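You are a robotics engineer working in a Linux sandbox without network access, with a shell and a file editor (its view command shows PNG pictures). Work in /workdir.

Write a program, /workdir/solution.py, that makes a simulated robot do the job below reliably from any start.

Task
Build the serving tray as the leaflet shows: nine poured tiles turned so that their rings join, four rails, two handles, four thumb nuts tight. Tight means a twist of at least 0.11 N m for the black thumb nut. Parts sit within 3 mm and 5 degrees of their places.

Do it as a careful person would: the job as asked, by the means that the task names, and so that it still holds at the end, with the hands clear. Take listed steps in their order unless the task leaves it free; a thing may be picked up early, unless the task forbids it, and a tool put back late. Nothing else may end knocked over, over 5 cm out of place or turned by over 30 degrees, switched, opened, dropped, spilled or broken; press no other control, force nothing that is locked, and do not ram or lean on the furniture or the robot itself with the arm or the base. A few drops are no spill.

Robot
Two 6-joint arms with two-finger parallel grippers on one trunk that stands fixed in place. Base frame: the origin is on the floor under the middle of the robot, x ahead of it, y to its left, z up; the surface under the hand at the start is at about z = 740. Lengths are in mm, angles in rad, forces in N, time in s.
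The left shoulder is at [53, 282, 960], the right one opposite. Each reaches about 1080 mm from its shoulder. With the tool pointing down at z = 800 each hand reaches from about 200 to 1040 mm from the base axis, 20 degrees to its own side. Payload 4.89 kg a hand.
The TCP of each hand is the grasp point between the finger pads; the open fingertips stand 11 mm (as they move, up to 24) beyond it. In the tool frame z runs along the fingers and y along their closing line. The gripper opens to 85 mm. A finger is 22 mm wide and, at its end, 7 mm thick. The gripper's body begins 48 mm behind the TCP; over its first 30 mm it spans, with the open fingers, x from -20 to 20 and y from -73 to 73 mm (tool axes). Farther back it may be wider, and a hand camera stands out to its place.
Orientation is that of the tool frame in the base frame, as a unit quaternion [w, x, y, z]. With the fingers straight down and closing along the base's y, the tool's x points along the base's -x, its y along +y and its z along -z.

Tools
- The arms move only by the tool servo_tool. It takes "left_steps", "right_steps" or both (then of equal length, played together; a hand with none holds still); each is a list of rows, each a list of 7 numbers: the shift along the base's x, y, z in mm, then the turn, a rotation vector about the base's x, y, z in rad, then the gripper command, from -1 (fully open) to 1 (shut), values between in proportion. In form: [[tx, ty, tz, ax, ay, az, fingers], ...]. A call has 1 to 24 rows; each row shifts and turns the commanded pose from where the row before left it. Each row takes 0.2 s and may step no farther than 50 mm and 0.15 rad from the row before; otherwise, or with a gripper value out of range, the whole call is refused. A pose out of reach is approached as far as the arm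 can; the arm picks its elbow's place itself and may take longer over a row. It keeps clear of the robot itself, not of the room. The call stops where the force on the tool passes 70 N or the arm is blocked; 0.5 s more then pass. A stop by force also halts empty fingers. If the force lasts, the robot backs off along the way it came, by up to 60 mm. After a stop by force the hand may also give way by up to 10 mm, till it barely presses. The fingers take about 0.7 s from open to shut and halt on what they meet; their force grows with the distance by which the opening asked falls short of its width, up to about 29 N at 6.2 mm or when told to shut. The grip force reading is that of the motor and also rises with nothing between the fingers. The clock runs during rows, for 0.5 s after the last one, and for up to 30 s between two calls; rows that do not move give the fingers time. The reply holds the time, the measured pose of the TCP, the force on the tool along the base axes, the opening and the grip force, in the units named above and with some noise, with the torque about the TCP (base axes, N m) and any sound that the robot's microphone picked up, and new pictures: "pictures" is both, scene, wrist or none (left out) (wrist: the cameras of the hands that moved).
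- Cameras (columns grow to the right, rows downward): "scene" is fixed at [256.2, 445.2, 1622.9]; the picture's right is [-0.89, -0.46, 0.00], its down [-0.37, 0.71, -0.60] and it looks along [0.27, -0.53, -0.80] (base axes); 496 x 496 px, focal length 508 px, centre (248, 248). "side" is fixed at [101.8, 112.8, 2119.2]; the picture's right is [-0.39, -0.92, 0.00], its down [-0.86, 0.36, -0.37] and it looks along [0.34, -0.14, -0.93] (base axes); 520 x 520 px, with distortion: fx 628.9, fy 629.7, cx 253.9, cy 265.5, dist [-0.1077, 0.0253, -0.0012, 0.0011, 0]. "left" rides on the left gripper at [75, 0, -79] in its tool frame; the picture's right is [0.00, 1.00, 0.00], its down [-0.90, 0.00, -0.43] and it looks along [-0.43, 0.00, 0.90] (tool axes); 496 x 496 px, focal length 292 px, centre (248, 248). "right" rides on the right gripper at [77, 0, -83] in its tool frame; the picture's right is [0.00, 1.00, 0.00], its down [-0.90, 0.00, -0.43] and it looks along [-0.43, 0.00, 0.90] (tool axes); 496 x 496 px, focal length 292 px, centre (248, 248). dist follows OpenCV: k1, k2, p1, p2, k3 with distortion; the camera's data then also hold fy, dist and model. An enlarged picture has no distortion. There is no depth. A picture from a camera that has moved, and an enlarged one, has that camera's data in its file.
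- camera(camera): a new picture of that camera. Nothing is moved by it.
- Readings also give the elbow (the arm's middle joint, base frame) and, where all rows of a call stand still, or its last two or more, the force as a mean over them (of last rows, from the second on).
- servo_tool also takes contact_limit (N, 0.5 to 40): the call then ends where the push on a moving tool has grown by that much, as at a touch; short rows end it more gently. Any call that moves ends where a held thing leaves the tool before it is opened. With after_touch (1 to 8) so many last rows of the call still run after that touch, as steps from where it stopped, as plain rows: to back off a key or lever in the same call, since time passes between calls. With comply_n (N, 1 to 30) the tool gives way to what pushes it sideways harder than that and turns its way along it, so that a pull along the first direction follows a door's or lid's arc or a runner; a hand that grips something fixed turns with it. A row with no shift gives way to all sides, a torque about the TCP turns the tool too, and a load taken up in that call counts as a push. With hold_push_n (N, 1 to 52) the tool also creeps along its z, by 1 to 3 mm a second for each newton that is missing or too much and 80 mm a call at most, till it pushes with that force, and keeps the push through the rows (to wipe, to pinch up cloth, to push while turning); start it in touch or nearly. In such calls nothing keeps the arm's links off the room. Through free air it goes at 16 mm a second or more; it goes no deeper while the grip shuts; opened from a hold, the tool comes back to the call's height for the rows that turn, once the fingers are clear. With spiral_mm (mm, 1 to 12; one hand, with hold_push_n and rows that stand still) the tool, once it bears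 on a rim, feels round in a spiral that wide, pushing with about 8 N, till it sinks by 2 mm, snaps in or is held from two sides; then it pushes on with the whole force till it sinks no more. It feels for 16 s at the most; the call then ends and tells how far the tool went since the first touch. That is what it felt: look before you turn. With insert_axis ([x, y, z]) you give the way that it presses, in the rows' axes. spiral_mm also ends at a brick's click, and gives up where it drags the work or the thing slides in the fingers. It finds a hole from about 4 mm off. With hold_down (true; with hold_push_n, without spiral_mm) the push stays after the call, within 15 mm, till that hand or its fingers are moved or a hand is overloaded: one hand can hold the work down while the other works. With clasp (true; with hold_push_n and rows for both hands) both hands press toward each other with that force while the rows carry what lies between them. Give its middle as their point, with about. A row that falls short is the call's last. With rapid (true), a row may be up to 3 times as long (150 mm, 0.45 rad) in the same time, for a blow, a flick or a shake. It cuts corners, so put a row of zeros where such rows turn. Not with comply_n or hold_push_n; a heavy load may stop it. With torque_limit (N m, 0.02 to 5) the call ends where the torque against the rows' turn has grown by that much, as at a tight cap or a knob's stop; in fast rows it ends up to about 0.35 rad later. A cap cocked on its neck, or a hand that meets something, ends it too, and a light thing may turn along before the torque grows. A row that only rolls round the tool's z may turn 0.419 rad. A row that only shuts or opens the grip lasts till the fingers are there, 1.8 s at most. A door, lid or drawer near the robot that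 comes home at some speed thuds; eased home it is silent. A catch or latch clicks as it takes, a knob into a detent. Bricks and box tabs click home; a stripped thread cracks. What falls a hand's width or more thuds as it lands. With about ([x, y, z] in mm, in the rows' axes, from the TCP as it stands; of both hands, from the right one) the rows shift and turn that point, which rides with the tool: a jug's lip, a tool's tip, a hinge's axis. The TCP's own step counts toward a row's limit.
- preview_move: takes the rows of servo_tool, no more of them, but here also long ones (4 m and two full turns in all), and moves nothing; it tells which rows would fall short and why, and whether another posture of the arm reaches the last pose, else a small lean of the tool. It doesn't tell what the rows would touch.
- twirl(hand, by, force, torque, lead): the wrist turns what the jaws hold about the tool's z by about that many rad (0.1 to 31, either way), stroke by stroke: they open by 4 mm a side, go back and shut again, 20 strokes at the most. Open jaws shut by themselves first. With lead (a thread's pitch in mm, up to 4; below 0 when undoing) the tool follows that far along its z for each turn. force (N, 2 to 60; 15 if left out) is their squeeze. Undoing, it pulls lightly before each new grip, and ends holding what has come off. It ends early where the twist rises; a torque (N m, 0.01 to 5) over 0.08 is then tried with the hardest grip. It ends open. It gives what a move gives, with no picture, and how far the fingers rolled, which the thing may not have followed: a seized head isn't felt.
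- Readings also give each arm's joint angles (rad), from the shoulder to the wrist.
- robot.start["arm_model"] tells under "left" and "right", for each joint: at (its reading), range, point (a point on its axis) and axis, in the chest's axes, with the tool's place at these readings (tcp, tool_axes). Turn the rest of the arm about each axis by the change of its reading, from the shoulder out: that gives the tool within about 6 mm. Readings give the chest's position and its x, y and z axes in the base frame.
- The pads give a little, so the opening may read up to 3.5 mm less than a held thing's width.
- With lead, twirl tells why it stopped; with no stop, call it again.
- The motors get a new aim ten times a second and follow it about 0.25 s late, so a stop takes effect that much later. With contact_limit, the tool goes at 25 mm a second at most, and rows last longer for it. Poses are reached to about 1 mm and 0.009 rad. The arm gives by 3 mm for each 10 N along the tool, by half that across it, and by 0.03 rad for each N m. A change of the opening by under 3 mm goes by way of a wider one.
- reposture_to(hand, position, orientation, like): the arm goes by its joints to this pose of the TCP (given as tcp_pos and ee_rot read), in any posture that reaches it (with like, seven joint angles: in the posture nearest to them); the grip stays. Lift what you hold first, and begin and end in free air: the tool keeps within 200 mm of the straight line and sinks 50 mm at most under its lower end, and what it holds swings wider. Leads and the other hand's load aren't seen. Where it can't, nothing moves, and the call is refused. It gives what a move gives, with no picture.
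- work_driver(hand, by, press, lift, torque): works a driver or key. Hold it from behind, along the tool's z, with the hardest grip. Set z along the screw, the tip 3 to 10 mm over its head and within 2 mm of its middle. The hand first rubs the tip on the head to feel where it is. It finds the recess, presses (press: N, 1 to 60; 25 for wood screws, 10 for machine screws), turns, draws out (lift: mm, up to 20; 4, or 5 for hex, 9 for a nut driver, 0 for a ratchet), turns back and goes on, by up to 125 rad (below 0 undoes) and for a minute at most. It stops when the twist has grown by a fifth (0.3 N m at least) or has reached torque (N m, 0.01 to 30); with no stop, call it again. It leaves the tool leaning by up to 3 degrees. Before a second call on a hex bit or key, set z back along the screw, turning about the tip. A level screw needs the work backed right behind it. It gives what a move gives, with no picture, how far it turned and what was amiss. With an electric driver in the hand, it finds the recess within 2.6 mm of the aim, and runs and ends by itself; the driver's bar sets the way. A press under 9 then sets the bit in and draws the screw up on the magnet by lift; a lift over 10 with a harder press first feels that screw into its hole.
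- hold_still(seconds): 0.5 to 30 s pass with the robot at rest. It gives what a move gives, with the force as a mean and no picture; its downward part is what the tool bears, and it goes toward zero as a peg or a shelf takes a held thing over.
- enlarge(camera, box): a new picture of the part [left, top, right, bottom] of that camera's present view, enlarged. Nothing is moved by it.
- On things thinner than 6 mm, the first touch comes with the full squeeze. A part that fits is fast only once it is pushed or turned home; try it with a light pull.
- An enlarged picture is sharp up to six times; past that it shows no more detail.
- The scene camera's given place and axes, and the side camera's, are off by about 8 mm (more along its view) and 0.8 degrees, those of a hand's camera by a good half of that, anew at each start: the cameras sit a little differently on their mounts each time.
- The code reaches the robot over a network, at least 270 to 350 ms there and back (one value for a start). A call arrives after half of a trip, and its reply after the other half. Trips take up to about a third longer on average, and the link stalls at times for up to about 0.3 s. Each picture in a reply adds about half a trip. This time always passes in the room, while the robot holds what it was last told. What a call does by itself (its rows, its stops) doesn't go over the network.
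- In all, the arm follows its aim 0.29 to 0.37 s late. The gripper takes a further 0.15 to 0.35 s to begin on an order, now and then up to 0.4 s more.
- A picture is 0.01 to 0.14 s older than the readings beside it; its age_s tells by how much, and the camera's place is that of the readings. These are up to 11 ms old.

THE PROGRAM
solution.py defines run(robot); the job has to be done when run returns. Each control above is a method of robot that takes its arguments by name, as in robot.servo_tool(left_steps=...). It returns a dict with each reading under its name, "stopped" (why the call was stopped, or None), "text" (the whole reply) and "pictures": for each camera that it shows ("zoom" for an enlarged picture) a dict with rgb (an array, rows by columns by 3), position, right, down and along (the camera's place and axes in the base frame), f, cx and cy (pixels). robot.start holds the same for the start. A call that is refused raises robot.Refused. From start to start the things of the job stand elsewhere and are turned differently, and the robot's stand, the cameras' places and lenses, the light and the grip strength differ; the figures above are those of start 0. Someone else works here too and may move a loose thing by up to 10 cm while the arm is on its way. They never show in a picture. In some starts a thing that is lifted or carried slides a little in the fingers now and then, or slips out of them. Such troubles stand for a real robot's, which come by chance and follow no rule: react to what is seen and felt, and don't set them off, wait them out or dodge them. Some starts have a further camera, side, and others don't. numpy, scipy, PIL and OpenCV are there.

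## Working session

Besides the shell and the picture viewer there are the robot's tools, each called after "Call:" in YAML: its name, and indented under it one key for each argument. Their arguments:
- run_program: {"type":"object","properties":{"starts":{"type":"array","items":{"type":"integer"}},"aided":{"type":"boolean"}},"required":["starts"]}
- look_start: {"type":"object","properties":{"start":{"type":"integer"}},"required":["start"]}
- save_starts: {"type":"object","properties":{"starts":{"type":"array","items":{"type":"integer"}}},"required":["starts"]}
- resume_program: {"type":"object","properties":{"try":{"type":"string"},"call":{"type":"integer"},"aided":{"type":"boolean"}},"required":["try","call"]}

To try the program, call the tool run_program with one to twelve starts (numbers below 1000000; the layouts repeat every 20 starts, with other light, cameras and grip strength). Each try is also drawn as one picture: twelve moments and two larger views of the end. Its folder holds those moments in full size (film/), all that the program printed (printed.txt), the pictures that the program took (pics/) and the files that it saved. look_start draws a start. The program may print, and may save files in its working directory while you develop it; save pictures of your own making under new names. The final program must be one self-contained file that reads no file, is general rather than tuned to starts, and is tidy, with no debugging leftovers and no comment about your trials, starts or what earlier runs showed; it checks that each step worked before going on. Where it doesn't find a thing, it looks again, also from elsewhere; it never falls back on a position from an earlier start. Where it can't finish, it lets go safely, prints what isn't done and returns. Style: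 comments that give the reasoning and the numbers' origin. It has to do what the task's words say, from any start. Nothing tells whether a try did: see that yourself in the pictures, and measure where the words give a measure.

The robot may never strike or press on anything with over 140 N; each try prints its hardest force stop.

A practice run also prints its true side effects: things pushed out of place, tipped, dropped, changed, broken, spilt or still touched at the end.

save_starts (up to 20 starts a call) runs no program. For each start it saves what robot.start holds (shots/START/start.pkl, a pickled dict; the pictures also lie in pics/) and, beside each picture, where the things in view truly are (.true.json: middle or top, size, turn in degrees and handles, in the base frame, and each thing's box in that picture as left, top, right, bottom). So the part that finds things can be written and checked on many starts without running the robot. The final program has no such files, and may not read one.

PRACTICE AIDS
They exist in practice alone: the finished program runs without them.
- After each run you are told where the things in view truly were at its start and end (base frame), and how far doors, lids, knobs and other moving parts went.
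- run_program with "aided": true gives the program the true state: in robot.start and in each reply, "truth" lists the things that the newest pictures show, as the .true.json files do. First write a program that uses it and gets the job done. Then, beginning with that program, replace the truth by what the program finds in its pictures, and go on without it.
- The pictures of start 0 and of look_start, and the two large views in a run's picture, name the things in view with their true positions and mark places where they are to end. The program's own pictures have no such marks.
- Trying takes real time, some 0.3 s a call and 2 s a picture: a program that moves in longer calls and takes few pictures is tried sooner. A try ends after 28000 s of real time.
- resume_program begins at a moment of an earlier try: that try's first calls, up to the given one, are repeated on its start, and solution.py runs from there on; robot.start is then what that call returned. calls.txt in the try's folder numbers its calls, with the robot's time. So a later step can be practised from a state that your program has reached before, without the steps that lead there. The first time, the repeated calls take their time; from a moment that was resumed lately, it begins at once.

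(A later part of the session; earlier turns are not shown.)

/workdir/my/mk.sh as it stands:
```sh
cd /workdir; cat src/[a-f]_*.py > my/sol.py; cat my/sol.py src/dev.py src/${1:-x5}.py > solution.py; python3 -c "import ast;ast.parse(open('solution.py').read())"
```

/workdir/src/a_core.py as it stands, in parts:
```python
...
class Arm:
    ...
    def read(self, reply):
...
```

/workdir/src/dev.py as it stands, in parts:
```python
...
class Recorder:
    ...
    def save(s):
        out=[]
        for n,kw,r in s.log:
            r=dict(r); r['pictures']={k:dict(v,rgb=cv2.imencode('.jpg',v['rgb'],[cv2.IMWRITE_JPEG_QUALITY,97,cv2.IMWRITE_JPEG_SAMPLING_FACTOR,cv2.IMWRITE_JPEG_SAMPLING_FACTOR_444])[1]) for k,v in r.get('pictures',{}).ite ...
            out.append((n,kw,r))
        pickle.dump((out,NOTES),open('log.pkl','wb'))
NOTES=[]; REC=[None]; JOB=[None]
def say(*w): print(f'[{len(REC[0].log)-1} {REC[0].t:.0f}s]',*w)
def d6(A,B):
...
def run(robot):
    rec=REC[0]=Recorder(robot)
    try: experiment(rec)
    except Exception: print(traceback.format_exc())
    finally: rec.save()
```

View /workdir/my/o.png

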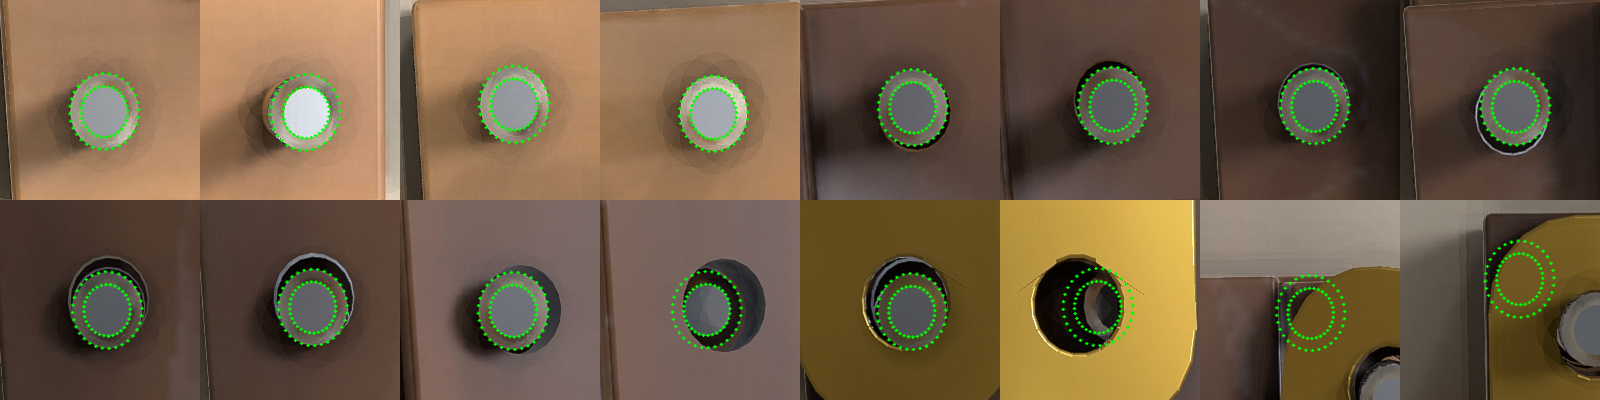

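Call:
run_program:
  starts: [60,61,62,63,64,65]

```text
start 60: the program ran to its end; ended at 697 s after 332 calls; force stops 0; side effects: none; picture: runs/014_start60/film.png
truly, at the start (base frame, mm): 
truly, at the end (base frame, mm): studded base middle [579.0, -55.0, 762.0], turned 2.0 degrees; gold tile middle [542.0, -420.0, 745.0], turned -73.0 degrees; teal tile middle [427.0, -477.0, 745.0], turned 68.0 degrees; teal tile middle [707.0, -326.0, 745.0], turned 50.0 degrees; teal tile middle [472.0, -222.0, 745.0], turned -3.0 degrees; teal tile middle [563.0, -309.0, 745.0], turned 68.0 degrees; blue tile middle [666.0, -413.0, 745.0], turned -161.0 degrees; blue tile middle [610.0, -217.0, 745.0], turned 21.0 degrees; blue tile middle [383.0, -269.0, 745.0], turned -141.0 degrees; blue tile middle [695.0, -202.0, 745.0], turned 85.0 degrees; walnut rail middle [488.0, -59.0, 761.0], turned 92.0 degrees; walnut rail middle [671.0, -51.0, 761.0], turned 92.0 degrees; walnut rail middle [576.0, 36.0, 761.0], turned -178.0 degrees; walnut rail middle [583.0, -146.0, 761.0], turned -178.0 degrees; gold handle middle [732.0, 51.0, 758.0], turned 87.0 degrees; gold handle middle [758.0, -172.0, 758.0], turned 92.0 degrees
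0. 0.] [0. 0. 0.] 0.48
[257 550s]   FIND_BASE
[261 558s]     climb look_at_base base [0. 0. 0.] [0. 0. 0.] 0.48
[261 558s]   FIND_BASE
[265 566s]     climb look_at_base base [0. 0. 0.] [0. 0. 0.] 0.48
[265 566s]   FIND_BASE
Setback: the base cannot be measured.
[267 570s]   RECOVER
[270 576s]     climb look_at_base base [0. 0. 0.] [0. 0. 0.] 0.48
[270 576s]   FIND_BASE
[274 584s]     climb look_at_base base [0. 0. 0.] [0. 0. 0.] 0.48
[274 584s]   FIND_BASE
[278 592s]     climb look_at_base base [0. 0. 0.] [0. 0. 0.] 0.48
[278 592s]   FIND_BASE
Setback: the base cannot be measured.
[280 595s]   RECOVER
[283 601s]     climb look_at_base base [0. 0. 0.] [0. 0. 0.] 0.48
[283 601s]   FIND_BASE
[287 609s]     climb look_at_base base [0. 0. 0.] [0. 0. 0.] 0.48
[287 609s]   FIND_BASE
[291 617s]     climb look_at_base base [0. 0. 0.] [0. 0. 0.] 0.48
[291 617s]   FIND_BASE
Setback: the base cannot be measured.
[293 621s]   RECOVER
[296 627s]     climb look_at_base base [0. 0. 0.] [0. 0. 0.] 0.48
[296 627s]   FIND_BASE
[300 635s]     climb look_at_base base [0. 0. 0.] [0. 0. 0.] 0.48
[300 635s]   FIND_BASE
[304 643s]     climb look_at_base base [0. 0. 0.] [0. 0. 0.] 0.48
[304 643s]   FIND_BASE
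Setback: the base cannot be measured.
[306 646s]   RECOVER
[309 652s]     climb look_at_base base [0. 0. 0.] [0. 0. 0.] 0.49
[309 652s]   FIND_BASE
[313 660s]     climb look_at_base base [0. 0. 0.] [0. 0. 0.] 0.48
[313 660s]   FIND_BASE
[317 668s]     climb look_at_base base [0. 0. 0.] [0. 0. 0.] 0.48
[317 668s]   FIND_BASE
Setback: the base cannot be measured.
[319 672s]   RECOVER
[322 678s]     climb look_at_base base [0. 0. 0.] [0. 0. 0.] 0.48
[322 678s]   FIND_BASE
[326 686s]     climb look_at_base base [0. 0. 0.] [0. 0. 0.] 0.48
[326 686s]   FIND_BASE
[330 693s]     climb look_at_base base [0. 0. 0.] [0. 0. 0.] 0.48
[330 693s]   FIND_BASE
Setback: the base cannot be measured.
Traceback (most recent call last):
  File "solution.py", line 1354, in run
    try: experiment(rec)
         ~~~~~~~~~~^^^^^
  File "solution.py", line 1361, in experiment
    job.build()
    ~~~~~~~~~^^
  File "solution.py", line 1275, in build
    self.recover(trouble)
    ~~~~~~~~~~~~^^^^^^^^^
  File "solution.py", line 1320, in g
    r=f(*a,**k)
  File "solution.py", line 1266, in recover
    self.look_at_base(self.tray)
    ~~~~~~~~~~~~~~~~~^^^^^^^^^^^
  File "solution.py", line 917, in look_at_base
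    raise Trouble("the base cannot be measured")
<run_path>.Trouble: the base cannot be measured

start 61: the program ran to its end; ended at 765 s after 348 calls; force stops 0; side effects: none; picture: runs/014_start61/film.png
truly, at the start (base frame, mm): 
truly, at the end (base frame, mm): 
9
[273 608s]   FIND_BASE
[277 617s]     climb look_at_base base [ 0. -1.  0.] [0. 0. 0.] 0.49
[277 617s]   FIND_BASE
[281 625s]     climb look_at_base base [ 0. -1.  0.] [0. 0. 0.] 0.49
[281 625s]   FIND_BASE
Setback: the base cannot be measured.
[283 629s]   RECOVER
[286 635s]     climb look_at_base base [ 0. -1.  0.] [0. 0. 0.] 0.48
[286 635s]   FIND_BASE
[290 644s]     climb look_at_base base [0. 0. 0.] [0. 0. 0.] 0.49
[290 644s]   FIND_BASE
[294 652s]     climb look_at_base base [0. 0. 0.] [0. 0. 0.] 0.49
[294 652s]   FIND_BASE
Setback: the base cannot be measured.
[296 656s]   RECOVER
[299 662s]     climb look_at_base base [ 0. -1.  0.] [0. 0. 0.] 0.49
[299 662s]   FIND_BASE
[303 671s]     climb look_at_base base [0. 0. 0.] [0. 0. 0.] 0.49
[303 671s]   FIND_BASE
[307 680s]     climb look_at_base base [0. 0. 0.] [0. 0. 0.] 0.49
[307 680s]   FIND_BASE
Setback: the base cannot be measured.
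[309 683s]   RECOVER
[312 690s]     climb look_at_base base [0. 0. 0.] [0. 0. 0.] 0.49
[312 690s]   FIND_BASE
[316 698s]     climb look_at_base base [0. 0. 0.] [0. 0. 0.] 0.49
[316 698s]   FIND_BASE
[320 707s]     climb look_at_base base [ 0. -1.  0.] [0. 0. 0.] 0.49
[320 707s]   FIND_BASE
Setback: the base cannot be measured.
[322 710s]   RECOVER
[325 717s]     climb look_at_base base [ 0. -1.  0.] [0. 0. 0.] 0.49
[325 717s]   FIND_BASE
[329 726s]     climb look_at_base base [0. 0. 0.] [0. 0. 0.] 0.49
[329 726s]   FIND_BASE
[333 734s]     climb look_at_base base [0. 0. 0.] [0. 0. 0.] 0.49
[333 734s]   FIND_BASE
Setback: the base cannot be measured.
[335 738s]   RECOVER
[338 744s]     climb look_at_base base [ 0. -1.  0.] [0. 0. 0.] 0.49
[338 744s]   FIND_BASE
[342 753s]     climb look_at_base base [0. 0. 0.] [0. 0. 0.] 0.49
[342 753s]   FIND_BASE
[346 761s]     climb look_at_base base [0. 0. 0.] [0. 0. 0.] 0.49
[346 761s]   FIND_BASE
Setback: the base cannot be measured.
Traceback (most recent call last):
  File "solution.py", line 1354, in run
    try: experiment(rec)
         ~~~~~~~~~~^^^^^
  File "solution.py", line 1361, in experiment
    job.build()
    ~~~~~~~~~^^
  File "solution.py", line 1275, in build
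    self.recover(trouble)
    ~~~~~~~~~~~~^^^^^^^^^
  File "solution.py", line 1320, in g
    r=f(*a,**k)
  File "solution.py", line 1266, in recover
    self.look_at_base(self.tray)
    ~~~~~~~~~~~~~~~~~^^^^^^^^^^^
  File "solution.py", line 917, in look_at_base
    raise Trouble("the base cannot be measured")
<run_path>.Trouble: the base cannot be measured

start 62: the program ran to its end; ended at 925 s after 437 calls; force stops 0; side effects: none; picture: runs/014_start62/film.png
truly, at the start (base frame, mm): 
truly, at the end (base frame, mm): studded base middle [632.0, 86.0, 762.0], turned -92.0 degrees; gold tile middle [672.0, -201.0, 745.0], turned -159.0 degrees; teal tile middle [930.0, -212.0, 745.0], turned -106.0 degrees; teal tile middle [764.0, -236.0, 745.0], turned 145.0 degrees; teal tile middle [425.0, -124.0, 745.0], turned 10.0 degrees; teal tile middle [468.0, 25.0, 745.0], turned 163.0 degrees; blue tile middle [675.0, -60.0, 745.0], turned -4.0 degrees; blue tile middle [545.0, -63.0, 745.0], turned -79.0 degrees; blue tile middle [519.0, -311.0, 745.0], turned 158.0 degrees; blue tile middle [538.0, -177.0, 745.0], turned 85.0 degrees; walnut rail middle [540.0, 89.0, 761.0], turned -92.0 degrees; walnut rail middle [723.0, 83.0, 761.0], turned -92.0 degrees; walnut rail middle [635.0, 178.0, 761.0], turned 178.0 degrees; walnut rail middle [628.0, -5.0, 761.0], turned 178.0 degrees; gold handle middle [808.0, 215.0, 758.0], turned 92.0 degrees; gold handle middle [788.0, -6.0, 758.0], turned 76.0 degrees
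0.] [0. 0. 0.] 0.49
[362 770s]   FIND_BASE
[366 779s]     climb look_at_base base [0. 0. 0.] [0. 0. 0.] 0.48
[366 779s]   FIND_BASE
[370 787s]     climb look_at_base base [0. 0. 0.] [0. 0. 0.] 0.48
[370 787s]   FIND_BASE
Setback: the base cannot be measured.
[372 790s]   RECOVER
[375 797s]     climb look_at_base base [1. 0. 0.] [0. 0. 0.] 0.48
[375 797s]   FIND_BASE
[379 805s]     climb look_at_base base [0. 0. 0.] [0. 0. 0.] 0.48
[379 805s]   FIND_BASE
[383 814s]     climb look_at_base base [0. 0. 0.] [0. 0. 0.] 0.48
[383 814s]   FIND_BASE
Setback: the base cannot be measured.
[385 817s]   RECOVER
[388 823s]     climb look_at_base base [0. 0. 0.] [0. 0. 0.] 0.48
[388 823s]   FIND_BASE
[392 832s]     climb look_at_base base [1. 0. 0.] [0. 0. 0.] 0.48
[392 832s]   FIND_BASE
[396 840s]     climb look_at_base base [0. 0. 0.] [0. 0. 0.] 0.48
[396 840s]   FIND_BASE
Setback: the base cannot be measured.
[398 844s]   RECOVER
[401 850s]     climb look_at_base base [0. 0. 0.] [0. 0. 0.] 0.48
[401 850s]   FIND_BASE
[405 858s]     climb look_at_base base [ 0. -1.  0.] [0. 0. 0.] 0.48
[405 858s]   FIND_BASE
[409 867s]     climb look_at_base base [0. 0. 0.] [0. 0. 0.] 0.47
[409 867s]   FIND_BASE
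Setback: the base cannot be measured.
[411 870s]   RECOVER
[414 877s]     climb look_at_base base [0. 0. 0.] [0. 0. 0.] 0.49
[414 877s]   FIND_BASE
[418 885s]     climb look_at_base base [0. 0. 0.] [0. 0. 0.] 0.48
[418 885s]   FIND_BASE
[422 894s]     climb look_at_base base [1. 0. 0.] [0. 0. 0.] 0.48
[422 894s]   FIND_BASE
Setback: the base cannot be measured.
[424 897s]   RECOVER
[427 904s]     climb look_at_base base [0. 0. 0.] [0. 0. 0.] 0.48
[427 904s]   FIND_BASE
[431 912s]     climb look_at_base base [0. 0. 0.] [0. 0. 0.] 0.48
[431 912s]   FIND_BASE
[435 921s]     climb look_at_base base [1. 0. 0.] [0. 0. 0.] 0.47
[435 921s]   FIND_BASE
Setback: the base cannot be measured.
Traceback (most recent call last):
  File "solution.py", line 1354, in run
    try: experiment(rec)
         ~~~~~~~~~~^^^^^
  File "solution.py", line 1361, in experiment
    job.build()
    ~~~~~~~~~^^
  File "solution.py", line 1275, in build
    self.recover(trouble)
    ~~~~~~~~~~~~^^^^^^^^^
  File "solution.py", line 1320, in g
    r=f(*a,**k)
  File "solution.py", line 1266, in recover
    self.look_at_base(self.tray)
    ~~~~~~~~~~~~~~~~~^^^^^^^^^^^
  File "solution.py", line 917, in look_at_base
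    raise Trouble("the base cannot be measured")
<run_path>.Trouble: the base cannot be measured

start 63: the program ran to its end; ended at 834 s after 377 calls; force stops 0; side effects: none; picture: runs/014_start63/film.png
truly, at the start (base frame, mm): 
truly, at the end (base frame, mm): studded base middle [599.0, 80.0, 762.0], turned -90.0 degrees; gold tile middle [583.0, -279.0, 745.0], turned 45.0 degrees; teal tile middle [431.0, 121.0, 745.0], turned -109.0 degrees; teal tile middle [423.0, -232.0, 745.0], turned -93.0 degrees; teal tile middle [378.0, 24.0, 745.0], turned 147.0 degrees; teal tile middle [685.0, -74.0, 745.0], turned 45.0 degrees; blue tile middle [576.0, -160.0, 745.0], turned -53.0 degrees; blue tile middle [496.0, -78.0, 745.0], turned -1.0 degrees; blue tile middle [368.0, -135.0, 745.0], turned -70.0 degrees; blue tile middle [677.0, -160.0, 745.0], turned -158.0 degrees; walnut rail middle [508.0, 80.0, 761.0], turned -90.0 degrees; walnut rail middle [690.0, 80.0, 761.0], turned -90.0 degrees; walnut rail middle [599.0, 171.0, 761.0], turned 180.0 degrees; walnut rail middle [599.0, -11.0, 761.0], turned 180.0 degrees; gold handle middle [744.0, 226.0, 758.0], turned 99.0 degrees; gold handle middle [758.0, -74.0, 758.0], turned 93.0 degrees
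e base [0. 1. 0.] [ 0.   0.  -0.6] 0.49
[306 684s]   FIND_BASE
[310 693s]     climb look_at_base base [0. 0. 0.] [ 0.   0.  -0.6] 0.49
[310 693s]   FIND_BASE
Setback: the base cannot be measured.
[312 696s]   RECOVER
[315 703s]     climb look_at_base base [0. 0. 0.] [0. 0. 0.] 0.49
[315 703s]   FIND_BASE
[319 712s]     climb look_at_base base [0. 1. 0.] [0. 0. 0.] 0.49
[319 712s]   FIND_BASE
[323 720s]     climb look_at_base base [0. 0. 0.] [ 0.   0.  -0.6] 0.49
[323 720s]   FIND_BASE
Setback: the base cannot be measured.
[325 724s]   RECOVER
[328 730s]     climb look_at_base base [-1.  1.  0.] [0. 0. 0.] 0.49
[328 730s]   FIND_BASE
[332 739s]     climb look_at_base base [0. 0. 0.] [ 0.   0.  -0.6] 0.49
[332 739s]   FIND_BASE
[336 747s]     climb look_at_base base [0. 0. 0.] [ 0.   0.  -0.6] 0.48
[336 747s]   FIND_BASE
Setback: the base cannot be measured.
[338 751s]   RECOVER
[341 757s]     climb look_at_base base [-1.  1.  0.] [ 0.   0.  -0.6] 0.48
[341 757s]   FIND_BASE
[345 766s]     climb look_at_base base [-1.  0.  0.] [ 0.   0.  -0.6] 0.49
[345 766s]   FIND_BASE
[349 774s]     climb look_at_base base [0. 0. 0.] [ 0.   0.  -0.6] 0.48
[349 774s]   FIND_BASE
Setback: the base cannot be measured.
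[351 778s]   RECOVER
[354 784s]     climb look_at_base base [0. 1. 0.] [ 0.   0.  -0.6] 0.49
[354 784s]   FIND_BASE
[358 793s]     climb look_at_base base [-1.  0.  0.] [ 0.   0.  -0.6] 0.49
[358 793s]   FIND_BASE
[362 802s]     climb look_at_base base [1. 1. 0.] [ 0.   0.  -0.6] 0.49
[362 802s]   FIND_BASE
Setback: the base cannot be measured.
[364 806s]   RECOVER
[367 812s]     climb look_at_base base [0. 0. 0.] [0. 0. 0.] 0.49
[367 812s]   FIND_BASE
[371 821s]     climb look_at_base base [0. 0. 0.] [0. 0. 0.] 0.49
[371 821s]   FIND_BASE
[375 830s]     climb look_at_base base [0. 0. 0.] [0. 0. 0.] 0.49
[375 830s]   FIND_BASE
Setback: the base cannot be measured.
Traceback (most recent call last):
  File "solution.py", line 1354, in run
    try: experiment(rec)
         ~~~~~~~~~~^^^^^
  File "solution.py", line 1361, in experiment
    job.build()
    ~~~~~~~~~^^
  File "solution.py", line 1275, in build
    self.recover(trouble)
    ~~~~~~~~~~~~^^^^^^^^^
  File "solution.py", line 1320, in g
    r=f(*a,**k)
  File "solution.py", line 1266, in recover
    self.look_at_base(self.tray)
    ~~~~~~~~~~~~~~~~~^^^^^^^^^^^
  File "solution.py", line 917, in look_at_base
    raise Trouble("the base cannot be measured")
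<run_path>.Trouble: the base cannot be measured

start 64: the program ran to its end; ended at 302 s after 123 calls; force stops 0; side effects: none; picture: runs/014_start64/film.png
truly, at the start (base frame, mm): 
truly, at the end (base frame, mm): 
R
[105 261s]     climb look_at_base base [0. 0. 0.] [0. 0. 0.] 0.71
[105 261s]     ribs look_at_base 1 [0.1 0.2 0. ] [ 0.   0.  -0.1] n 36 
[107 264s]     rim look_at_studs stud [ 0.  -0.3 -0. ] [0. 0. 0.] g0.92 
[109 268s]     rim look_at_studs stud [-0.1  0.1  0. ] [ 0. -0. -0.] g0.80 
[109 268s] PICK upper rail right [654. 255. 740.] yaw 2 tilt 0 tips 11 open 32 room 12.5
[111 273s]     rim pick lower rail [-0.2 -0.5  0. ] [ 0.  -0.   0.2] g0.81 like 0.82
[111 273s]     rim pick upper rail [ 0.3 -0.5  0. ] [-0.   0.   0.2] g0.98 like 0.86
Setback: that is a upper rail.
[111 273s]   RECOVER
[114 281s]     climb look_at_base base [0. 0. 0.] [0. 0. 0.] 0.71
[114 281s]     ribs look_at_base 1 [ 0.1 -0.   0. ] [ 0.   0.  -0.1] n 36 
[116 284s]     rim look_at_studs stud [ 0.3 -0.3  0. ] [-0.  0. -0.] g0.75 
[118 288s]     rim look_at_studs stud [-0. -0. -0.] [ 0. -0.  0.] g0.88 
[118 288s] PICK upper rail right [752.   5. 740.] yaw -86 tilt 0 tips 13.5 open 32 room 6.7
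[120 293s]     rim pick lower rail [ 1.1 -0.2  0. ] [-0.   0.  -0.1] g0.75 like 0.53
[120 293s]     rim pick upper rail [-0.8 -0.2  0. ] [-0.   0.  -0.1] g0.76 like 0.53
Setback: that is a upper rail.
[120 293s]   RECOVER
[123 301s]     climb look_at_base base [0. 0. 0.] [0. 0. 0.] 0.71
[123 301s]     ribs look_at_base 1 [-0.  -0.1  0. ] [ 0.   0.  -0.1] n 36 
[123 301s]   MAKE_WAY
Traceback (most recent call last):
  File "solution.py", line 1354, in run
    try: experiment(rec)
         ~~~~~~~~~~^^^^^
  File "solution.py", line 1361, in experiment
    job.build()
    ~~~~~~~~~^^
  File "solution.py", line 1277, in build
    self.fit_next()
    ~~~~~~~~~~~~~^^
  File "solution.py", line 1240, in fit_next
    return self.make_way(kind)
           ~~~~~~~~~~~~~^^^^^^
  File "solution.py", line 1320, in g
    r=f(*a,**k)
  File "solution.py", line 1071, in make_way
    for part in wanted + sorted((p for p in self.loose if p not in wanted and distance(p) < 20), key=distance):
                         ~~~~~~^^^^^^^^^^^^^^^^^^^^^^^^^^^^^^^^^^^^^^^^^^^^^^^^^^^^^^^^^^^^^^^^^^^^^^^^^^^^^^^
  File "solution.py", line 1071, in <genexpr>
    for part in wanted + sorted((p for p in self.loose if p not in wanted and distance(p) < 20), key=distance):
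                                                                              ~~~~~~~~^^^
  File "solution.py", line 1069, in distance
    return min(box_gaps(points, p.T, p.kind.half, 0)[0].min() for p in wanted)
ValueError: min() iterable argument is empty

start 65: the program ran to its end; ended at 552 s after 250 calls; force stops 0; side effects: tile rail2 is still touched; picture: runs/014_start65/film.png
truly, at the start (base frame, mm): 
truly, at the end (base frame, mm): 
k upper rail [-2.5 -0.2 -0. ] [-0.  -0.   0.2] g0.54 like 0.39
[228 506s]     move pick STOP ow 5 (right hand): the force on the tool changed by as much as  off [-10.3  -7.9   6.2] F [-0.7  0.1  0.6] M [ 0.01 -0.02  0.  ] w 32.6
Setback: the fingers met something beside a lower rail.
[228 506s]   RECOVER
[231 512s]     climb look_at_base base [0. 0. 0.] [0. 0. 0.] 0.71
[231 512s]     ribs look_at_base 1 [ 0. -0.  0.] [ 0.  0. -0.] n 44 
[233 515s]     rim look_at_studs stud [-0.  0.  0.] [ 0. -0. -0.] g0.81 
[235 519s]     rim look_at_studs stud [-0.3 -0.1  0. ] [-0. -0.  0.] g0.83 
[235 519s] PICK lower rail right [539.   1. 740.] yaw -66 tilt 0 tips 11 open 32 room 39.6
[237 524s]     rim pick lower rail [ 0.6 -0.4 -0. ] [-0.   0.  -0.1] g0.68 like 0.40
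[237 524s]     rim pick upper rail [-1.5 -0.3  0. ] [0.  0.  0.1] g0.54 like 0.39
[239 529s]     move pick STOP ow 5 (right hand): the force on the tool changed by as much as  off [-12.5  -8.7   6.2] F [ 0.5 -0.5 -0.1] M [ 0.   -0.03 -0.03] w 32.4
Setback: the fingers met something beside a lower rail.
[239 529s]   RECOVER
[242 535s]     climb look_at_base base [0. 0. 0.] [0. 0. 0.] 0.70
[242 535s]     ribs look_at_base 1 [ 0.1 -0.2  0. ] [0. 0. 0.] n 43 
[244 538s]     rim look_at_studs stud [ 0.  -0.1 -0. ] [-0. -0. -0.] g0.86 
[246 542s]     rim look_at_studs stud [-0.1 -0.1  0. ] [-0. -0.  0.] g0.78 
[246 542s] PICK lower rail right [539.   1. 740.] yaw -66 tilt 0 tips 11 open 32 room 39.5
[248 547s]     rim pick lower rail [0.2 0.5 0. ] [-0.   0.   0.1] g0.70 like 0.41
[248 547s]     rim pick upper rail [-2.1  0.5  0. ] [-0.   0.   0.2] g0.52 like 0.39
[250 552s]     move pick STOP ow 5 (right hand): the force on the tool changed by as much as  off [-10.6  -8.8   6.2] F [-0.2  0.   0. ] M [ 0.02  0.02 -0.02] w 31.4
Setback: the fingers met something beside a lower rail.
Traceback (most recent call last):
  File "solution.py", line 1354, in run
    try: experiment(rec)
         ~~~~~~~~~~^^^^^
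  File "solution.py", line 1361, in experiment
    job.build()
    ~~~~~~~~~^^
  File "solution.py", line 1277, in build
    self.fit_next()
    ~~~~~~~~~~~~~^^
  File "solution.py", line 1248, in fit_next
    self.pick(arm, part, grasp, [kind])
    ~~~~~~~~~^^^^^^^^^^^^^^^^^^^^^^^^^^
  File "solution.py", line 1320, in g
    r=f(*a,**k)
  File "solution.py", line 1108, in pick
    raise Trouble(f"the fingers met something beside a {kind.name}")
<run_path>.Trouble: the fingers met something beside a lower rail
```

```bash
cd /workdir && python3 - <<'E'
s=open('src/dev.py').read()
s=s.replace("def say(*w): print(f'[{len(REC[0].log)-1} {REC[0].t:.0f}s]',*w)","""import builtins
LINES=[]
def say(*w): LINES.append(' '.join(map(str,[f'[{len(REC[0].log)-1} {REC[0].t:.0f}s]',*w])))
def print(*w): say('**',*w); BRIEF.append(f'[{len(REC[0].log)-1}] '+' '.join(map(str,w)).replace('Setback: ','')[:70])
BRIEF=[]""")
s=s.replace("""    except Exception: print(traceback.format_exc())
    finally: rec.save()""","""    except Exception as e: say(traceback.format_exc()); BRIEF.append('EXC '+repr(e)[:90])
    finally:
        rec.save(); open('dev.txt','w').write('\\n'.join(LINES)+'\\n')
        builtins.print('left to do:',len(JOB[0].todo) if JOB[0] else '?','|',' '.join(BRIEF[:4]+BRIEF[4:][-1:]))""")
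open('src/dev.py','w').write(s)
E
grep -v "look_at_base\|FIND_BASE\|RECOVER\|cannot be measured" runs/014_start62/printed.txt | head -75 | cut -c1-190
```

```text
[7 17s]     ribs calibrate 1 [ 0.3 -0.4  0.7] [ 0.   0.  -0.1] n 45 
[17 37s]     ribs calibrate 6 [-4.6 -5.  -0.4] [0.  0.  0.1] n 43 [-3.11 -4.53 -0.57  1.97 -6.53 -4.13]
[23 51s]     ribs calibrate 9 [-0.1  0.   0.1] [ 0.  0. -0.] n 30 [-3.26 -5.17 -0.77 -0.46 -5.93 -3.9 ]
[38 100s]     ribs calibrate 1 [1.2 6.  0.2] [0.  0.  0.1] n 37 
[48 118s]     ribs calibrate 6 [-1.1 -5.8 -0.1] [ 0.   0.  -0.1] n 44 [-3.62 -1.5  -1.91 -2.29 -9.3  -2.23]
[54 131s]     ribs calibrate 9 [-0.1 -0.  -0. ] [0. 0. 0.] n 31 [-3.55 -1.43 -1.88 -1.82 -9.72 -2.43]
[66 168s] STOCK base [631.06  86.34 752.44] -1.7 foot 855.0 {'middle tile': [0.87], 'edge tile': [0.93, 0.93, 0.92, 0.92], 'corner tile': [0.91, 0.91, 0.9, 0.89], 'lower rail': [0.88, 0.87],
[70 179s]     rim look_at_studs stud [ 0.1 -0.1 -0. ] [ 0.  0. -0.] g0.73 
[72 183s]     rim look_at_studs stud [ 0.3  0.  -0. ] [ 0. -0.  0.] g0.92 
[72 183s] PICK lower rail right [632. 232. 740.] yaw 5 tilt 0 tips 11 open 32 room 16.3
[74 187s]     rim pick lower rail [ 0.3  0.4 -0. ] [ 0.   0.  -0.3] g0.92 like 0.82
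[74 187s]     rim pick upper rail [ 1.3  0.4 -0. ] [-0.   0.  -0.3] g0.76 like 0.76
[76 192s]     move pick free off [ 0.4 -0.1 -1.1] F [ 0.13 -0.13  0.03] M [ 0.02  0.04 -0.02] w 31.9
[77 194s]     picked w 20.2 [ 0.21  0.   34.1 ]
[77 194s]   line_up [-91.   0.   0.] yaw 88 h 33.5
[79 199s]     rim check_hold lower rail [ 0.1 -0.2  0.1] [ 0. -0.  0.] g0.77 
[79 199s]     rim check_hold lower rail [ 0.4 -0.2  0.7] [-0.  -0.5  0.1] g0.80 
[84 209s]     settled 0.24 calls 4
[85 210s]     move slip_on free off [ 0.1 -0.1  0.7] F [-0.27  0.09 -0.39] M [ 0.   -0.05 -0.03] w 20.2
[86 214s]     move slip_on free off [0.  0.4 1.1] F [-0.41 -0.33  3.61] M [-0.22  0.   -0.01] w 20.2
[91 224s]     rim inspect lower rail [ 0.7 -0.5 -0.5] [-0.5  0.1  0.1] g0.88 like 0.12
[91 224s]     misfit [1.  0.7]
[96 239s]     rim look_at_studs stud [ 0.2  0.  -0. ] [ 0. -0.  0.] g0.80 
[98 243s]     rim look_at_studs stud [ 0.3  0.  -0. ] [ 0. -0.  0.] g0.88 
[98 243s] PICK lower rail left [674. 281. 740.] yaw -2 tilt 0 tips 11 open 32 room 17.7
[100 247s]     rim pick lower rail [ 0.5  0.7 -0. ] [ 0.   0.  -0.3] g0.91 like 0.85
[100 247s]     rim pick upper rail [ 1.5  0.5 -0. ] [ 0.   0.  -0.3] g0.74 like 0.42
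[102 252s]     move pick free off [ 0.3  1.5 -1.1] F [ 0.1  -0.03 -0.24] M [-0.01  0.    0.  ] w 32.3
[103 254s]     picked w 20.0 [ 0.2  0.  34.2]
[103 254s]   line_up [91.  0.  0.] yaw 88 h 33.5
[105 259s]     rim check_hold lower rail [-0.1 -0.2  0.2] [ 0.  -0.  -0.1] g0.82 
[105 259s]     rim check_hold lower rail [-0.  -0.2  0.5] [ 0.  -0.2 -0.1] g0.82 
[114 276s]     settled 0.52 calls 8
[115 278s]     move slip_on free off [-0.8  0.2  0.2] F [ 0.18 -0.16 -0.68] M [-0.05 -0.03  0.03] w 20.0
[116 281s]     move slip_on free off [0.3 0.5 1.3] F [-0.59  0.3   2.86] M [ 0.11 -0.03  0.  ] w 20.0
[121 290s]     rim inspect lower rail [ 0.4 -0.  -0.4] [-0.   0.2 -0.1] g0.84 like 0.39
[121 290s]     misfit [0.5 0.7]
[123 295s]     rim look_at_studs stud [-0.1  0.   0. ] [-0. -0.  0.] g0.64 
[125 298s]     rim look_at_studs stud [0.2 0.2 0. ] [0. 0. 0.] g0.64 
[125 298s] PICK upper rail left [642. 331. 740.] yaw 2 tilt 0 tips 11 open 32 room 11.1
[127 302s]     rim pick lower rail [-0.3  1.3  0. ] [-0.  -0.  -0.1] g0.77 like 0.80
[127 302s]     rim pick upper rail [ 0.9  1.3 -0. ] [ 0.   0.  -0.2] g1.00 like 0.84
[129 307s]     move pick free off [-0.6 -0.6  0.1] F [ 0.33  0.01 -0.01] M [-0.01 -0.01  0.03] w 31.3
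[130 310s]     picked w 20.1 [-0.63  0.   35.3 ]
[130 310s]   line_up [ 0. 91.  0.] yaw -2 h 24.5
[132 314s]     rim check_hold upper rail [-0.   0.3  0.1] [0.  0.  0.1] g0.94 
[132 314s]     rim check_hold upper rail [-0.1  0.3  0. ] [0.  0.1 0.1] g0.94 
[134 318s]     settled 0.26 calls 1
[135 320s]     move slip_on free off [ 0.2  0.8 -0.1] F [ 0.07 -0.2  -0.38] M [0.03 0.01 0.  ] w 20.1
[136 322s]     move slip_on STOP ow 8 (left hand): the force on the tool changed by as much as w off [0.8 0.5 6.2] F [-1.  -0.8  0.2] M [ 0.   -0.03 -0.01] w 20.1
[137 324s]     move slip_on STOP ow 4 (left hand): the force on the tool changed by as much as w off [ 0.  -0.1  6.2] F [-0.2 -0.3  0.8] M [ 0.01 -0.12 -0.03] w 20.1
[138 327s]   line_up [ 0. 91.  0.] yaw -2 h 24.5
[140 329s]     rim check_hold upper rail [ 0.5  0.4 -0.1] [0.  0.1 0.1] g0.85 
[140 329s]     rim check_hold upper rail [0.2 0.4 0.3] [0.  2.3 0. ] g0.94 
[149 346s]     settled 0.96 calls 8
[150 348s]     move slip_on free off [ 0.2 -0.   0.2] F [-0.25  0.1  -0.23] M [-0.01  0.01 -0.01] w 20.1
[151 350s]     move slip_on STOP ow 6 (left hand): the force on the tool changed by as much as w off [ 0.   0.2 11.5] F [-0.6  0.  -1.3] M [-0.02 -0.02 -0.03] w 20.1
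[152 352s]     move slip_on STOP ow 5 (left hand): the force on the tool changed by as much as w off [ 0.2 -0.2  9.8] F [-0.1  0.5  0.5] M [-0.04  0.03 -0.02] w 20.1
[153 354s]   line_up [ 0. 91.  0.] yaw -2 h 24.5
[155 356s]     rim check_hold upper rail [-0.3 -0.6 -0.1] [-0.  0. -0.] g0.96 
[155 356s]     rim check_hold upper rail [-0.4 -0.6 -0.4] [-0.   0.2 -0. ] g0.96 
[159 364s]     settled 0.46 calls 3
[160 366s]     move slip_on free off [ 0.2 -0.2  0.3] F [-0.13 -0.15 -0.52] M [0.01 0.01 0.01] w 20.1
[161 368s]     move slip_on STOP ow 6 (left hand): the force on the tool changed by as much as w off [ 1.1  0.1 10.4] F [1.1 0.1 0.3] M [ 0.01 -0.05  0.  ] w 20.1
[162 370s]     move slip_on STOP ow 4 (left hand): the force on the tool changed by as much as w off [ 0.2  0.  10.4] F [-0.3 -0.4  0.1] M [ 0.01  0.01 -0.01] w 20.1
Setback: the upper rail does not go over its studs.
[164 374s]   PUT_DOWN
[166 379s]     move put_down STOP ow 6 (left hand): the force on the tool changed by as much as w off [-0.7  0.3  8.3] F [ 0.  -0.7  0.4] M [-0.01  0.04 -0.02] w 20.1
[172 392s]     rim look_at_studs stud [0.3 0.1 0. ] [-0.  0. -0.] g0.67 
[174 395s]     rim look_at_studs stud [ 0.2  0.2 -0. ] [-0.  0. -0.] g0.70 
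[174 395s] PICK upper rail left [648. 375. 740.] yaw 0 tilt 0 tips 11 open 32 room 14.4
[176 400s]     rim pick lower rail [-1.5  1.   0. ] [ 0. -0.  0.] g0.78 like 0.82
[176 400s]     rim pick upper rail [-0.4  1.  -0. ] [-0.  0. -0.] g0.99 like 0.87
[178 405s]     move pick free off [-0.6  0.1  1.2] F [-0.03 -0.38  0.01] M [0.01 0.   0.03] w 31.6
[179 407s]     picked w 20.1 [-0.57  0.   36.4 ]
```

```bash
cd /workdir && for s in 60 61 63 64 65; do echo == $s; grep "calibrate 9\|STOCK\|PICK\|Setback\|SEARCH\|examined\|move \|MAKE" runs/014_start$s/printed.txt | grep -v "cannot be measured\|move pick free" | head -22 | cut -c1-230 | sed 's/the force on the tool changed by as much as//; s/np.float64//g'; done | cut -c1-210
```

```text
== 60
[23 49s]     ribs calibrate 9 [ 0.1 -0.  -0. ] [ 0.  0. -0.] n 29 [ 1.22  0.92  5.37 -2.37  5.69  3.65]
[52 124s]     ribs calibrate 9 [-0.1  0.   0. ] [0. 0. 0.] n 29 [ 1.01  2.48  7.88  5.34 -2.   -1.09]
[62 154s] STOCK base [579.16 -55.82 751.9 ] 2.1 foot 801.0 {'middle tile': [0.91], 'edge tile': [0.94, 0.94, 0.93, 0.92], 'corner tile': [0.92, 0.91, 0.91, 0.9], 'lower rail': [0.89, 0.86], 'upper rail': [0.81,
[68 170s] PICK lower rail right [601. 124. 740.] yaw 7 tilt 0 tips 11 open 32 room 15.2
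[79 195s]     move slip_on free off [-0.8 -0.5  0. ] F [ 0.2  -0.2  -0.05] M [ 0.03 -0.02  0.  ] w 20.0
[80 198s]     move slip_on free off [0.5 0.7 1.5] F [-1.43 -1.38  4.53] M [0.12 0.03 0.  ] w 20.0
[89 216s] PICK lower rail right [598.  75. 740.] yaw 0 tilt 0 tips 11 open 32 room 4.9
[98 236s]     move slip_on free off [ 0.5 -0.6  0.1] F [-0.43  0.32 -0.27] M [ 0.   -0.01 -0.06] w 19.8
[99 240s]     move slip_on free off [-0.8 -0.5  1.3] F [-0.39  0.19  1.65] M [ 0.2  -0.04 -0.01] w 19.8
[108 257s] PICK upper rail right [598. 174. 740.] yaw 0 tilt 0 tips 11 open 32 room 44.8
[121 284s]     move slip_on free off [ 0.2 -0.2  0.4] F [ 0.17 -0.14 -0.67] M [-0.01  0.04  0.01] w 19.8
[122 286s]     move slip_on STOP ow 8 (right hand):   off [ 0.2 -0.1  5.9] F [-0.2 -0.4  0.1] M [-0.01  0.   -0.01] w 19.8
[123 288s]     move slip_on STOP ow 4 (right hand):   off [-0.1  0.2  5.9] F [-0.27 -2.59 11.56] M [ 0.02 -0.02 -0.04] w 19.8
[129 299s]     move slip_on free off [ 1.2 -0.6 -0.9] F [-0.34 -0.2  -0.27] M [-0.01  0.    0.01] w 19.8
[130 302s]     move slip_on free off [-0.1  0.1  1.5] F [0.63 0.25 2.86] M [ 0.06  0.11 -0.02] w 19.8
[139 317s] PICK upper rail right [516. 253. 740.] yaw 0 tilt 0 tips 11 open 32 room 60.4
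[151 345s]     move slip_on free off [0.7 0.3 0.6] F [-0.03 -0.02 -0.29] M [ 0.05 -0.01 -0.01] w 19.9
[152 347s]     move slip_on STOP ow 7 (right hand):   off [0.4 0.5 7.7] F [-0.1  0.1  0.2] M [ 0.01 -0.04  0.02] w 19.9
[153 349s]     move slip_on STOP ow 4 (right hand):   off [0.1 0.1 7.7] F [-0.5 -0.2  1.6] M [0. 0. 0.] w 19.9
[159 360s]     move slip_on free off [ 0.8  0.3 -0.4] F [-0.38 -0.16 -0.38] M [-0.01  0.04  0.  ] w 19.9
[160 362s]     move slip_on STOP ow 7 (right hand):   off [ 0.5 -0.   6.4] F [-1.4 -0.3  0.6] M [ 0.02 -0.1   0.04] w 19.9
[161 365s]     move slip_on free off [ 0.1 -0.4  2.1] F [-1.78 -0.33  3.17] M [ 0.02 -0.18 -0.03] w 19.9
== 61
[23 52s]     ribs calibrate 9 [ 0.1 -0.  -0. ] [0. 0. 0.] n 29 [-0.88 -1.72  4.94 -0.02  5.45  0.52]
[52 129s]     ribs calibrate 9 [-0.  0.  0.] [ 0.  0. -0.] n 33 [ 0.1   3.27 -9.56  5.64  0.95  0.5 ]
[62 160s] STOCK base [601.27  69.02 752.28] 2.6 foot 801.0 {'middle tile': [0.9], 'edge tile': [0.93, 0.93, 0.93, 0.92], 'corner tile': [0.93, 0.91, 0.91, 0.85], 'lower rail': [0.9, 0.88], 'upper rail': [0.88, 
[68 176s] PICK lower rail right [621. 208. 740.] yaw -2 tilt 0 tips 11 open 32 room 12.8
[85 211s]     move slip_on free off [0.2 0.1 0.4] F [ 0.04 -0.2  -0.52] M [ 0.01  0.01 -0.03] w 19.9
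[86 215s]     move slip_on free off [-0.1  0.4  1.2] F [-0.86  0.05  2.75] M [ 0.12  0.   -0.01] w 19.9
[98 243s] PICK lower rail left [598. 278. 740.] yaw -4 tilt 0 tips 11 open 32 room 15.5
[109 268s]     move slip_on free off [ 0.2 -0.2  0.1] F [-0.04 -0.04 -0.33] M [ 0.01  0.   -0.05] w 19.8
[110 271s]     move slip_on STOP ow 10 (left hand):   off [ 0.3 -0.4  5.4] F [ 0.2  0.2 -0.3] M [-0.07 -0.06 -0.03] w 19.8
[111 273s]     move slip_on STOP ow 4 (left hand):  w off [-0.4  0.9  5.4] F [-2.84  1.53 12.06] M [0.03 0.01 0.01] w 19.8
[122 294s]     move slip_on free off [ 0.4  0.2 -0.7] F [-0.3   0.   -0.44] M [-0.03 -0.04  0.01] w 19.8
[123 298s]     move slip_on free off [-0.5  0.   1.5] F [-0.12  0.25  2.95] M [-0.05 -0.02 -0.02] w 19.8
[132 315s] PICK upper rail left [670. 326. 740.] yaw 0 tilt 0 tips 11 open 32 room 20.0
[141 335s]     move slip_on free off [ 0.2 -0.1 -0.5] F [ 0.12 -0.11 -0.64] M [-0.05  0.    0.05] w 19.7
[142 338s]     move slip_on STOP ow 9 (left hand):  w off [-0.3  0.2  1.2] F [-0.85  0.64  5.71] M [-0.02 -0.07 -0.01] w 19.7
[151 353s] PICK upper rail left [528. 397. 740.] yaw -12 tilt 0 tips 11 open 32 room 61.0
[169 392s]     move slip_on free off [0.2 0.1 0.2] F [ 0.49  0.24 -0.46] M [ 0.01  0.02 -0.03] w 20.0
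[170 394s]     move slip_on STOP ow 8 (left hand):  w off [-0.2 -0.6  5.7] F [0.5 0.5 0.3] M [-0.01 -0.06  0.  ] w 20.0
[171 396s]     move slip_on STOP ow 4 (left hand):  w off [0.1 0.  5.7] F [-2.55  1.58 11.86] M [0.   0.04 0.01] w 20.0
[176 406s]     move slip_on free off [ 1.  -0.6  0.2] F [ 0.1  -0.13 -0.44] M [-0.03  0.02  0.02] w 20.0
[177 409s]     move slip_on free off [-0.3  0.2  1.3] F [ 0.18 -0.1   2.2 ] M [ 0.02 -0.21  0.04] w 20.0
== 63
[23 52s]     ribs calibrate 9 [0.1 0.1 0. ] [ 0.  0. -0.] n 29 [-0.94 -0.17  0.23 -1.85 -2.5  -2.78]
[52 129s]     ribs calibrate 9 [0.1 0.  0.1] [0. 0. 0.] n 33 [  0.77  -0.57 -18.55  -2.89   4.12   1.5 ]
[62 158s] STOCK base [597.24  79.78 752.5 ] -0.0 foot 798.0 {'middle tile': [0.87], 'edge tile': [0.93, 0.93, 0.91, 0.89], 'corner tile': [0.89, 0.89, 0.87, 0.87], 'lower rail': [0.89, 0.86], 'upper rail': [0.8
[68 174s] PICK lower rail right [592. 223. 740.] yaw -5 tilt 0 tips 11 open 32 room 18.3
[81 203s]     move slip_on free off [0.1 0.4 0.6] F [ 0.    0.04 -0.36] M [-0.03  0.02  0.02] w 20.0
[82 206s]     move slip_on STOP ow 13 (right hand):  off [0.8 0.1 1.5] F [-1.    0.28  3.46] M [ 0.29 -0.06  0.02] w 20.0
[94 235s] PICK lower rail left [570. 276. 740.] yaw -1 tilt 0 tips 11 open 32 room 15.7
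[109 268s]     move slip_on free off [-0.2  0.3 -0.3] F [ 0.25  0.06 -0.45] M [-0.03  0.01  0.02] w 19.9
[110 271s]     move slip_on free off [ 0.3 -0.7  1.3] F [0.33 0.26 1.06] M [-0.18  0.01  0.04] w 19.9
[119 289s] PICK upper rail left [536. 324. 740.] yaw 0 tilt 0 tips 11 open 32 room 44.4
Setback: a upper rail is not where it was.
[124 301s]   SEARCH
[132 319s]   examined True upper rail [461.4 347.  740. ] tilt 0
[136 331s] PICK upper rail left [461. 347. 740.] yaw -1 tilt 0 tips 11 open 32 room 43.2
[149 360s]     move slip_on free off [-0.  -0.2  0.3] F [ 0.06 -0.17 -0.44] M [0.03 0.01 0.  ] w 20.1
[150 363s]     move slip_on STOP ow 8 (left hand):  w off [0.4 0.2 5.8] F [ 0.5 -0.3  0.3] M [-0.02 -0.16  0.01] w 20.1
[151 364s]     move slip_on STOP ow 4 (left hand):  w off [0.2 0.  5.8] F [-2.98  0.58 11.81] M [-0.03 -0.06  0.01] w 20.1
[164 389s]     move slip_on free off [ 0.1 -0.2  0.2] F [-0.88 -0.15 -0.02] M [-0.01 -0.04  0.  ] w 20.1
[165 391s]     move slip_on STOP ow 6 (left hand):  w off [-0.2 -0.1  8.1] F [ 0.7 -0.6 -0.6] M [-0.03  0.01 -0.03] w 20.1
[166 393s]     move slip_on STOP ow 4 (left hand):  w off [0.2 0.2 6. ] F [-0.4  0.7  1. ] M [-0.02  0.14 -0.03] w 20.1
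[179 418s]     move slip_on free off [0.1 0.6 0.1] F [-0.47  0.26 -0.06] M [-0.01 -0.03 -0.02] w 20.1
[180 420s]     move slip_on STOP ow 7 (left hand):  w off [0.4 0.3 6. ] F [-0.6 -0.8  1.4] M [-0.04  0.04 -0.04] w 20.1
== 64
[23 49s]     ribs calibrate 9 [-0.1 -0.1  0.2] [0. 0. 0.] n 27 [ 0.81 -4.18  0.19 -0.39  6.49 11.79]
[54 131s]     ribs calibrate 9 [-0. -0. -0.] [0. 0. 0.] n 31 [ 2.7  -1.1  -7.96  6.11  1.73 -1.76]
[66 168s] STOCK base [661.4  -0.9 752.2] 4.0 foot 843.0 {'middle tile': [0.91], 'edge tile': [0.94, 0.93, 0.92, 0.92], 'corner tile': [0.92, 0.92, 0.9, 0.89], 'lower rail': [0.93], 'upper rail': [0.88, 0.83], '
[66 168s]   SEARCH
[74 191s]   examined True upper rail [751.6   5.2 740.2] tilt 0
[80 205s] PICK lower rail right [506. 144. 740.] yaw -2 tilt 0 tips 11 open 32 room 26.8
[90 228s]     move slip_on free off [-0.8  0.6  0.2] F [ 0.18 -0.48 -0.38] M [-0.02  0.03 -0.01] w 20.3
[91 232s]     move slip_on free off [-0.3 -0.6  1.7] F [ 0.12 -0.01  3.25] M [ 0.14  0.03 -0.01] w 20.3
[100 249s] PICK upper rail right [624. 207. 740.] yaw 2 tilt 0 tips 11 open 32 room 13.6
Setback: that is a upper rail.
[109 268s] PICK upper rail right [654. 255. 740.] yaw 2 tilt 0 tips 11 open 32 room 12.5
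Setback: that is a upper rail.
[118 288s] PICK upper rail right [752.   5. 740.] yaw -86 tilt 0 tips 13.5 open 32 room 6.7
Setback: that is a upper rail.
[123 301s]   MAKE_WAY
== 65
[23 48s]     ribs calibrate 9 [-0.  -0.   0.1] [ 0.  0. -0.] n 30 [ 3.72  1.47  0.49 -7.94  2.39  0.39]
[54 128s]     ribs calibrate 9 [-0. -0. -0.] [0. 0. 0.] n 26 [ 2.42 -0.94  5.29 -5.31 -2.84 -1.64]
[66 164s] STOCK base [709.92  32.74 752.44] -2.4 foot 891.0 {'middle tile': [0.87], 'edge tile': [0.93, 0.92, 0.92, 0.92], 'corner tile': [0.92, 0.9, 0.9, 0.89], 'lower rail': [0.92, 0.9], 'upper rail': [0.89, 
[72 179s] PICK lower rail right [675. 203. 740.] yaw 7 tilt 0 tips 11 open 32 room 23.3
[89 214s]     move slip_on free off [ 0.6 -0.8  0.3] F [-1.13  0.   -0.11] M [ 0.05  0.06 -0.13] w 20.0
[90 218s]     move slip_on STOP ow 11 (right hand):  off [ 0.5 -0.6  5.2] F [-1.  -0.9 -0.1] M [ 0.01  0.03 -0.05] w 20.0
[91 219s]     move slip_on free off [0.  0.  5.1] F [-2.99 -1.37 10.56] M [-0.1  -0.01 -0.11] w 20.0
[104 244s]     move slip_on free off [-0.7  0.5  0.8] F [-0.89  0.4   2.35] M [-0.27  0.07 -0.09] w 20.0
[105 247s]     move slip_on free off [ 0.2 -0.3  0.7] F [-0.52 -1.08  2.53] M [0.21 0.   0.02] w 20.0
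[114 263s] PICK lower rail right [537.   3. 740.] yaw -65 tilt 0 tips 11 open 32 room 41.3
[118 273s]     move pick STOP ow 5 (right hand):   off [-10.8  -7.2   6. ] F [ 0.4 -0.1  0.7] M [ 0.   -0.01 -0.02] w 32.0
Setback: the fingers met something beside a lower rail.
[125 286s] PICK lower rail right [537.  -1. 740.] yaw -66 tilt 0 tips 11 open 32 room 40.8
[129 296s]     move pick STOP ow 6 (right hand):   off [-10.1  -7.6   6. ] F [ 0.14 -0.42  4.76] M [ 0.04 -0.03  0.01] w 32.4
Setback: the fingers met something beside a lower rail.
[136 309s] PICK lower rail right [538.  -1. 740.] yaw -66 tilt 0 tips 11 open 32 room 40.3
[140 319s]     move pick STOP ow 5 (right hand):   off [-9.6 -8.2  6.1] F [ 0.6 -0.3  0.4] M [ 0.02 -0.02 -0.02] w 32.3
Setback: the fingers met something beside a lower rail.
[147 333s] PICK lower rail right [538.  -1. 740.] yaw -66 tilt 0 tips 11 open 32 room 40.1
[151 343s]     move pick STOP ow 5 (right hand):   off [-9.9 -8.4  5.9] F [0.4 0.5 0.4] M [0.   0.01 0.01] w 32.3
Setback: the fingers met something beside a lower rail.
[158 356s] PICK lower rail right [538.  -0. 740.] yaw -66 tilt 0 tips 11 open 32 room 40.2
```

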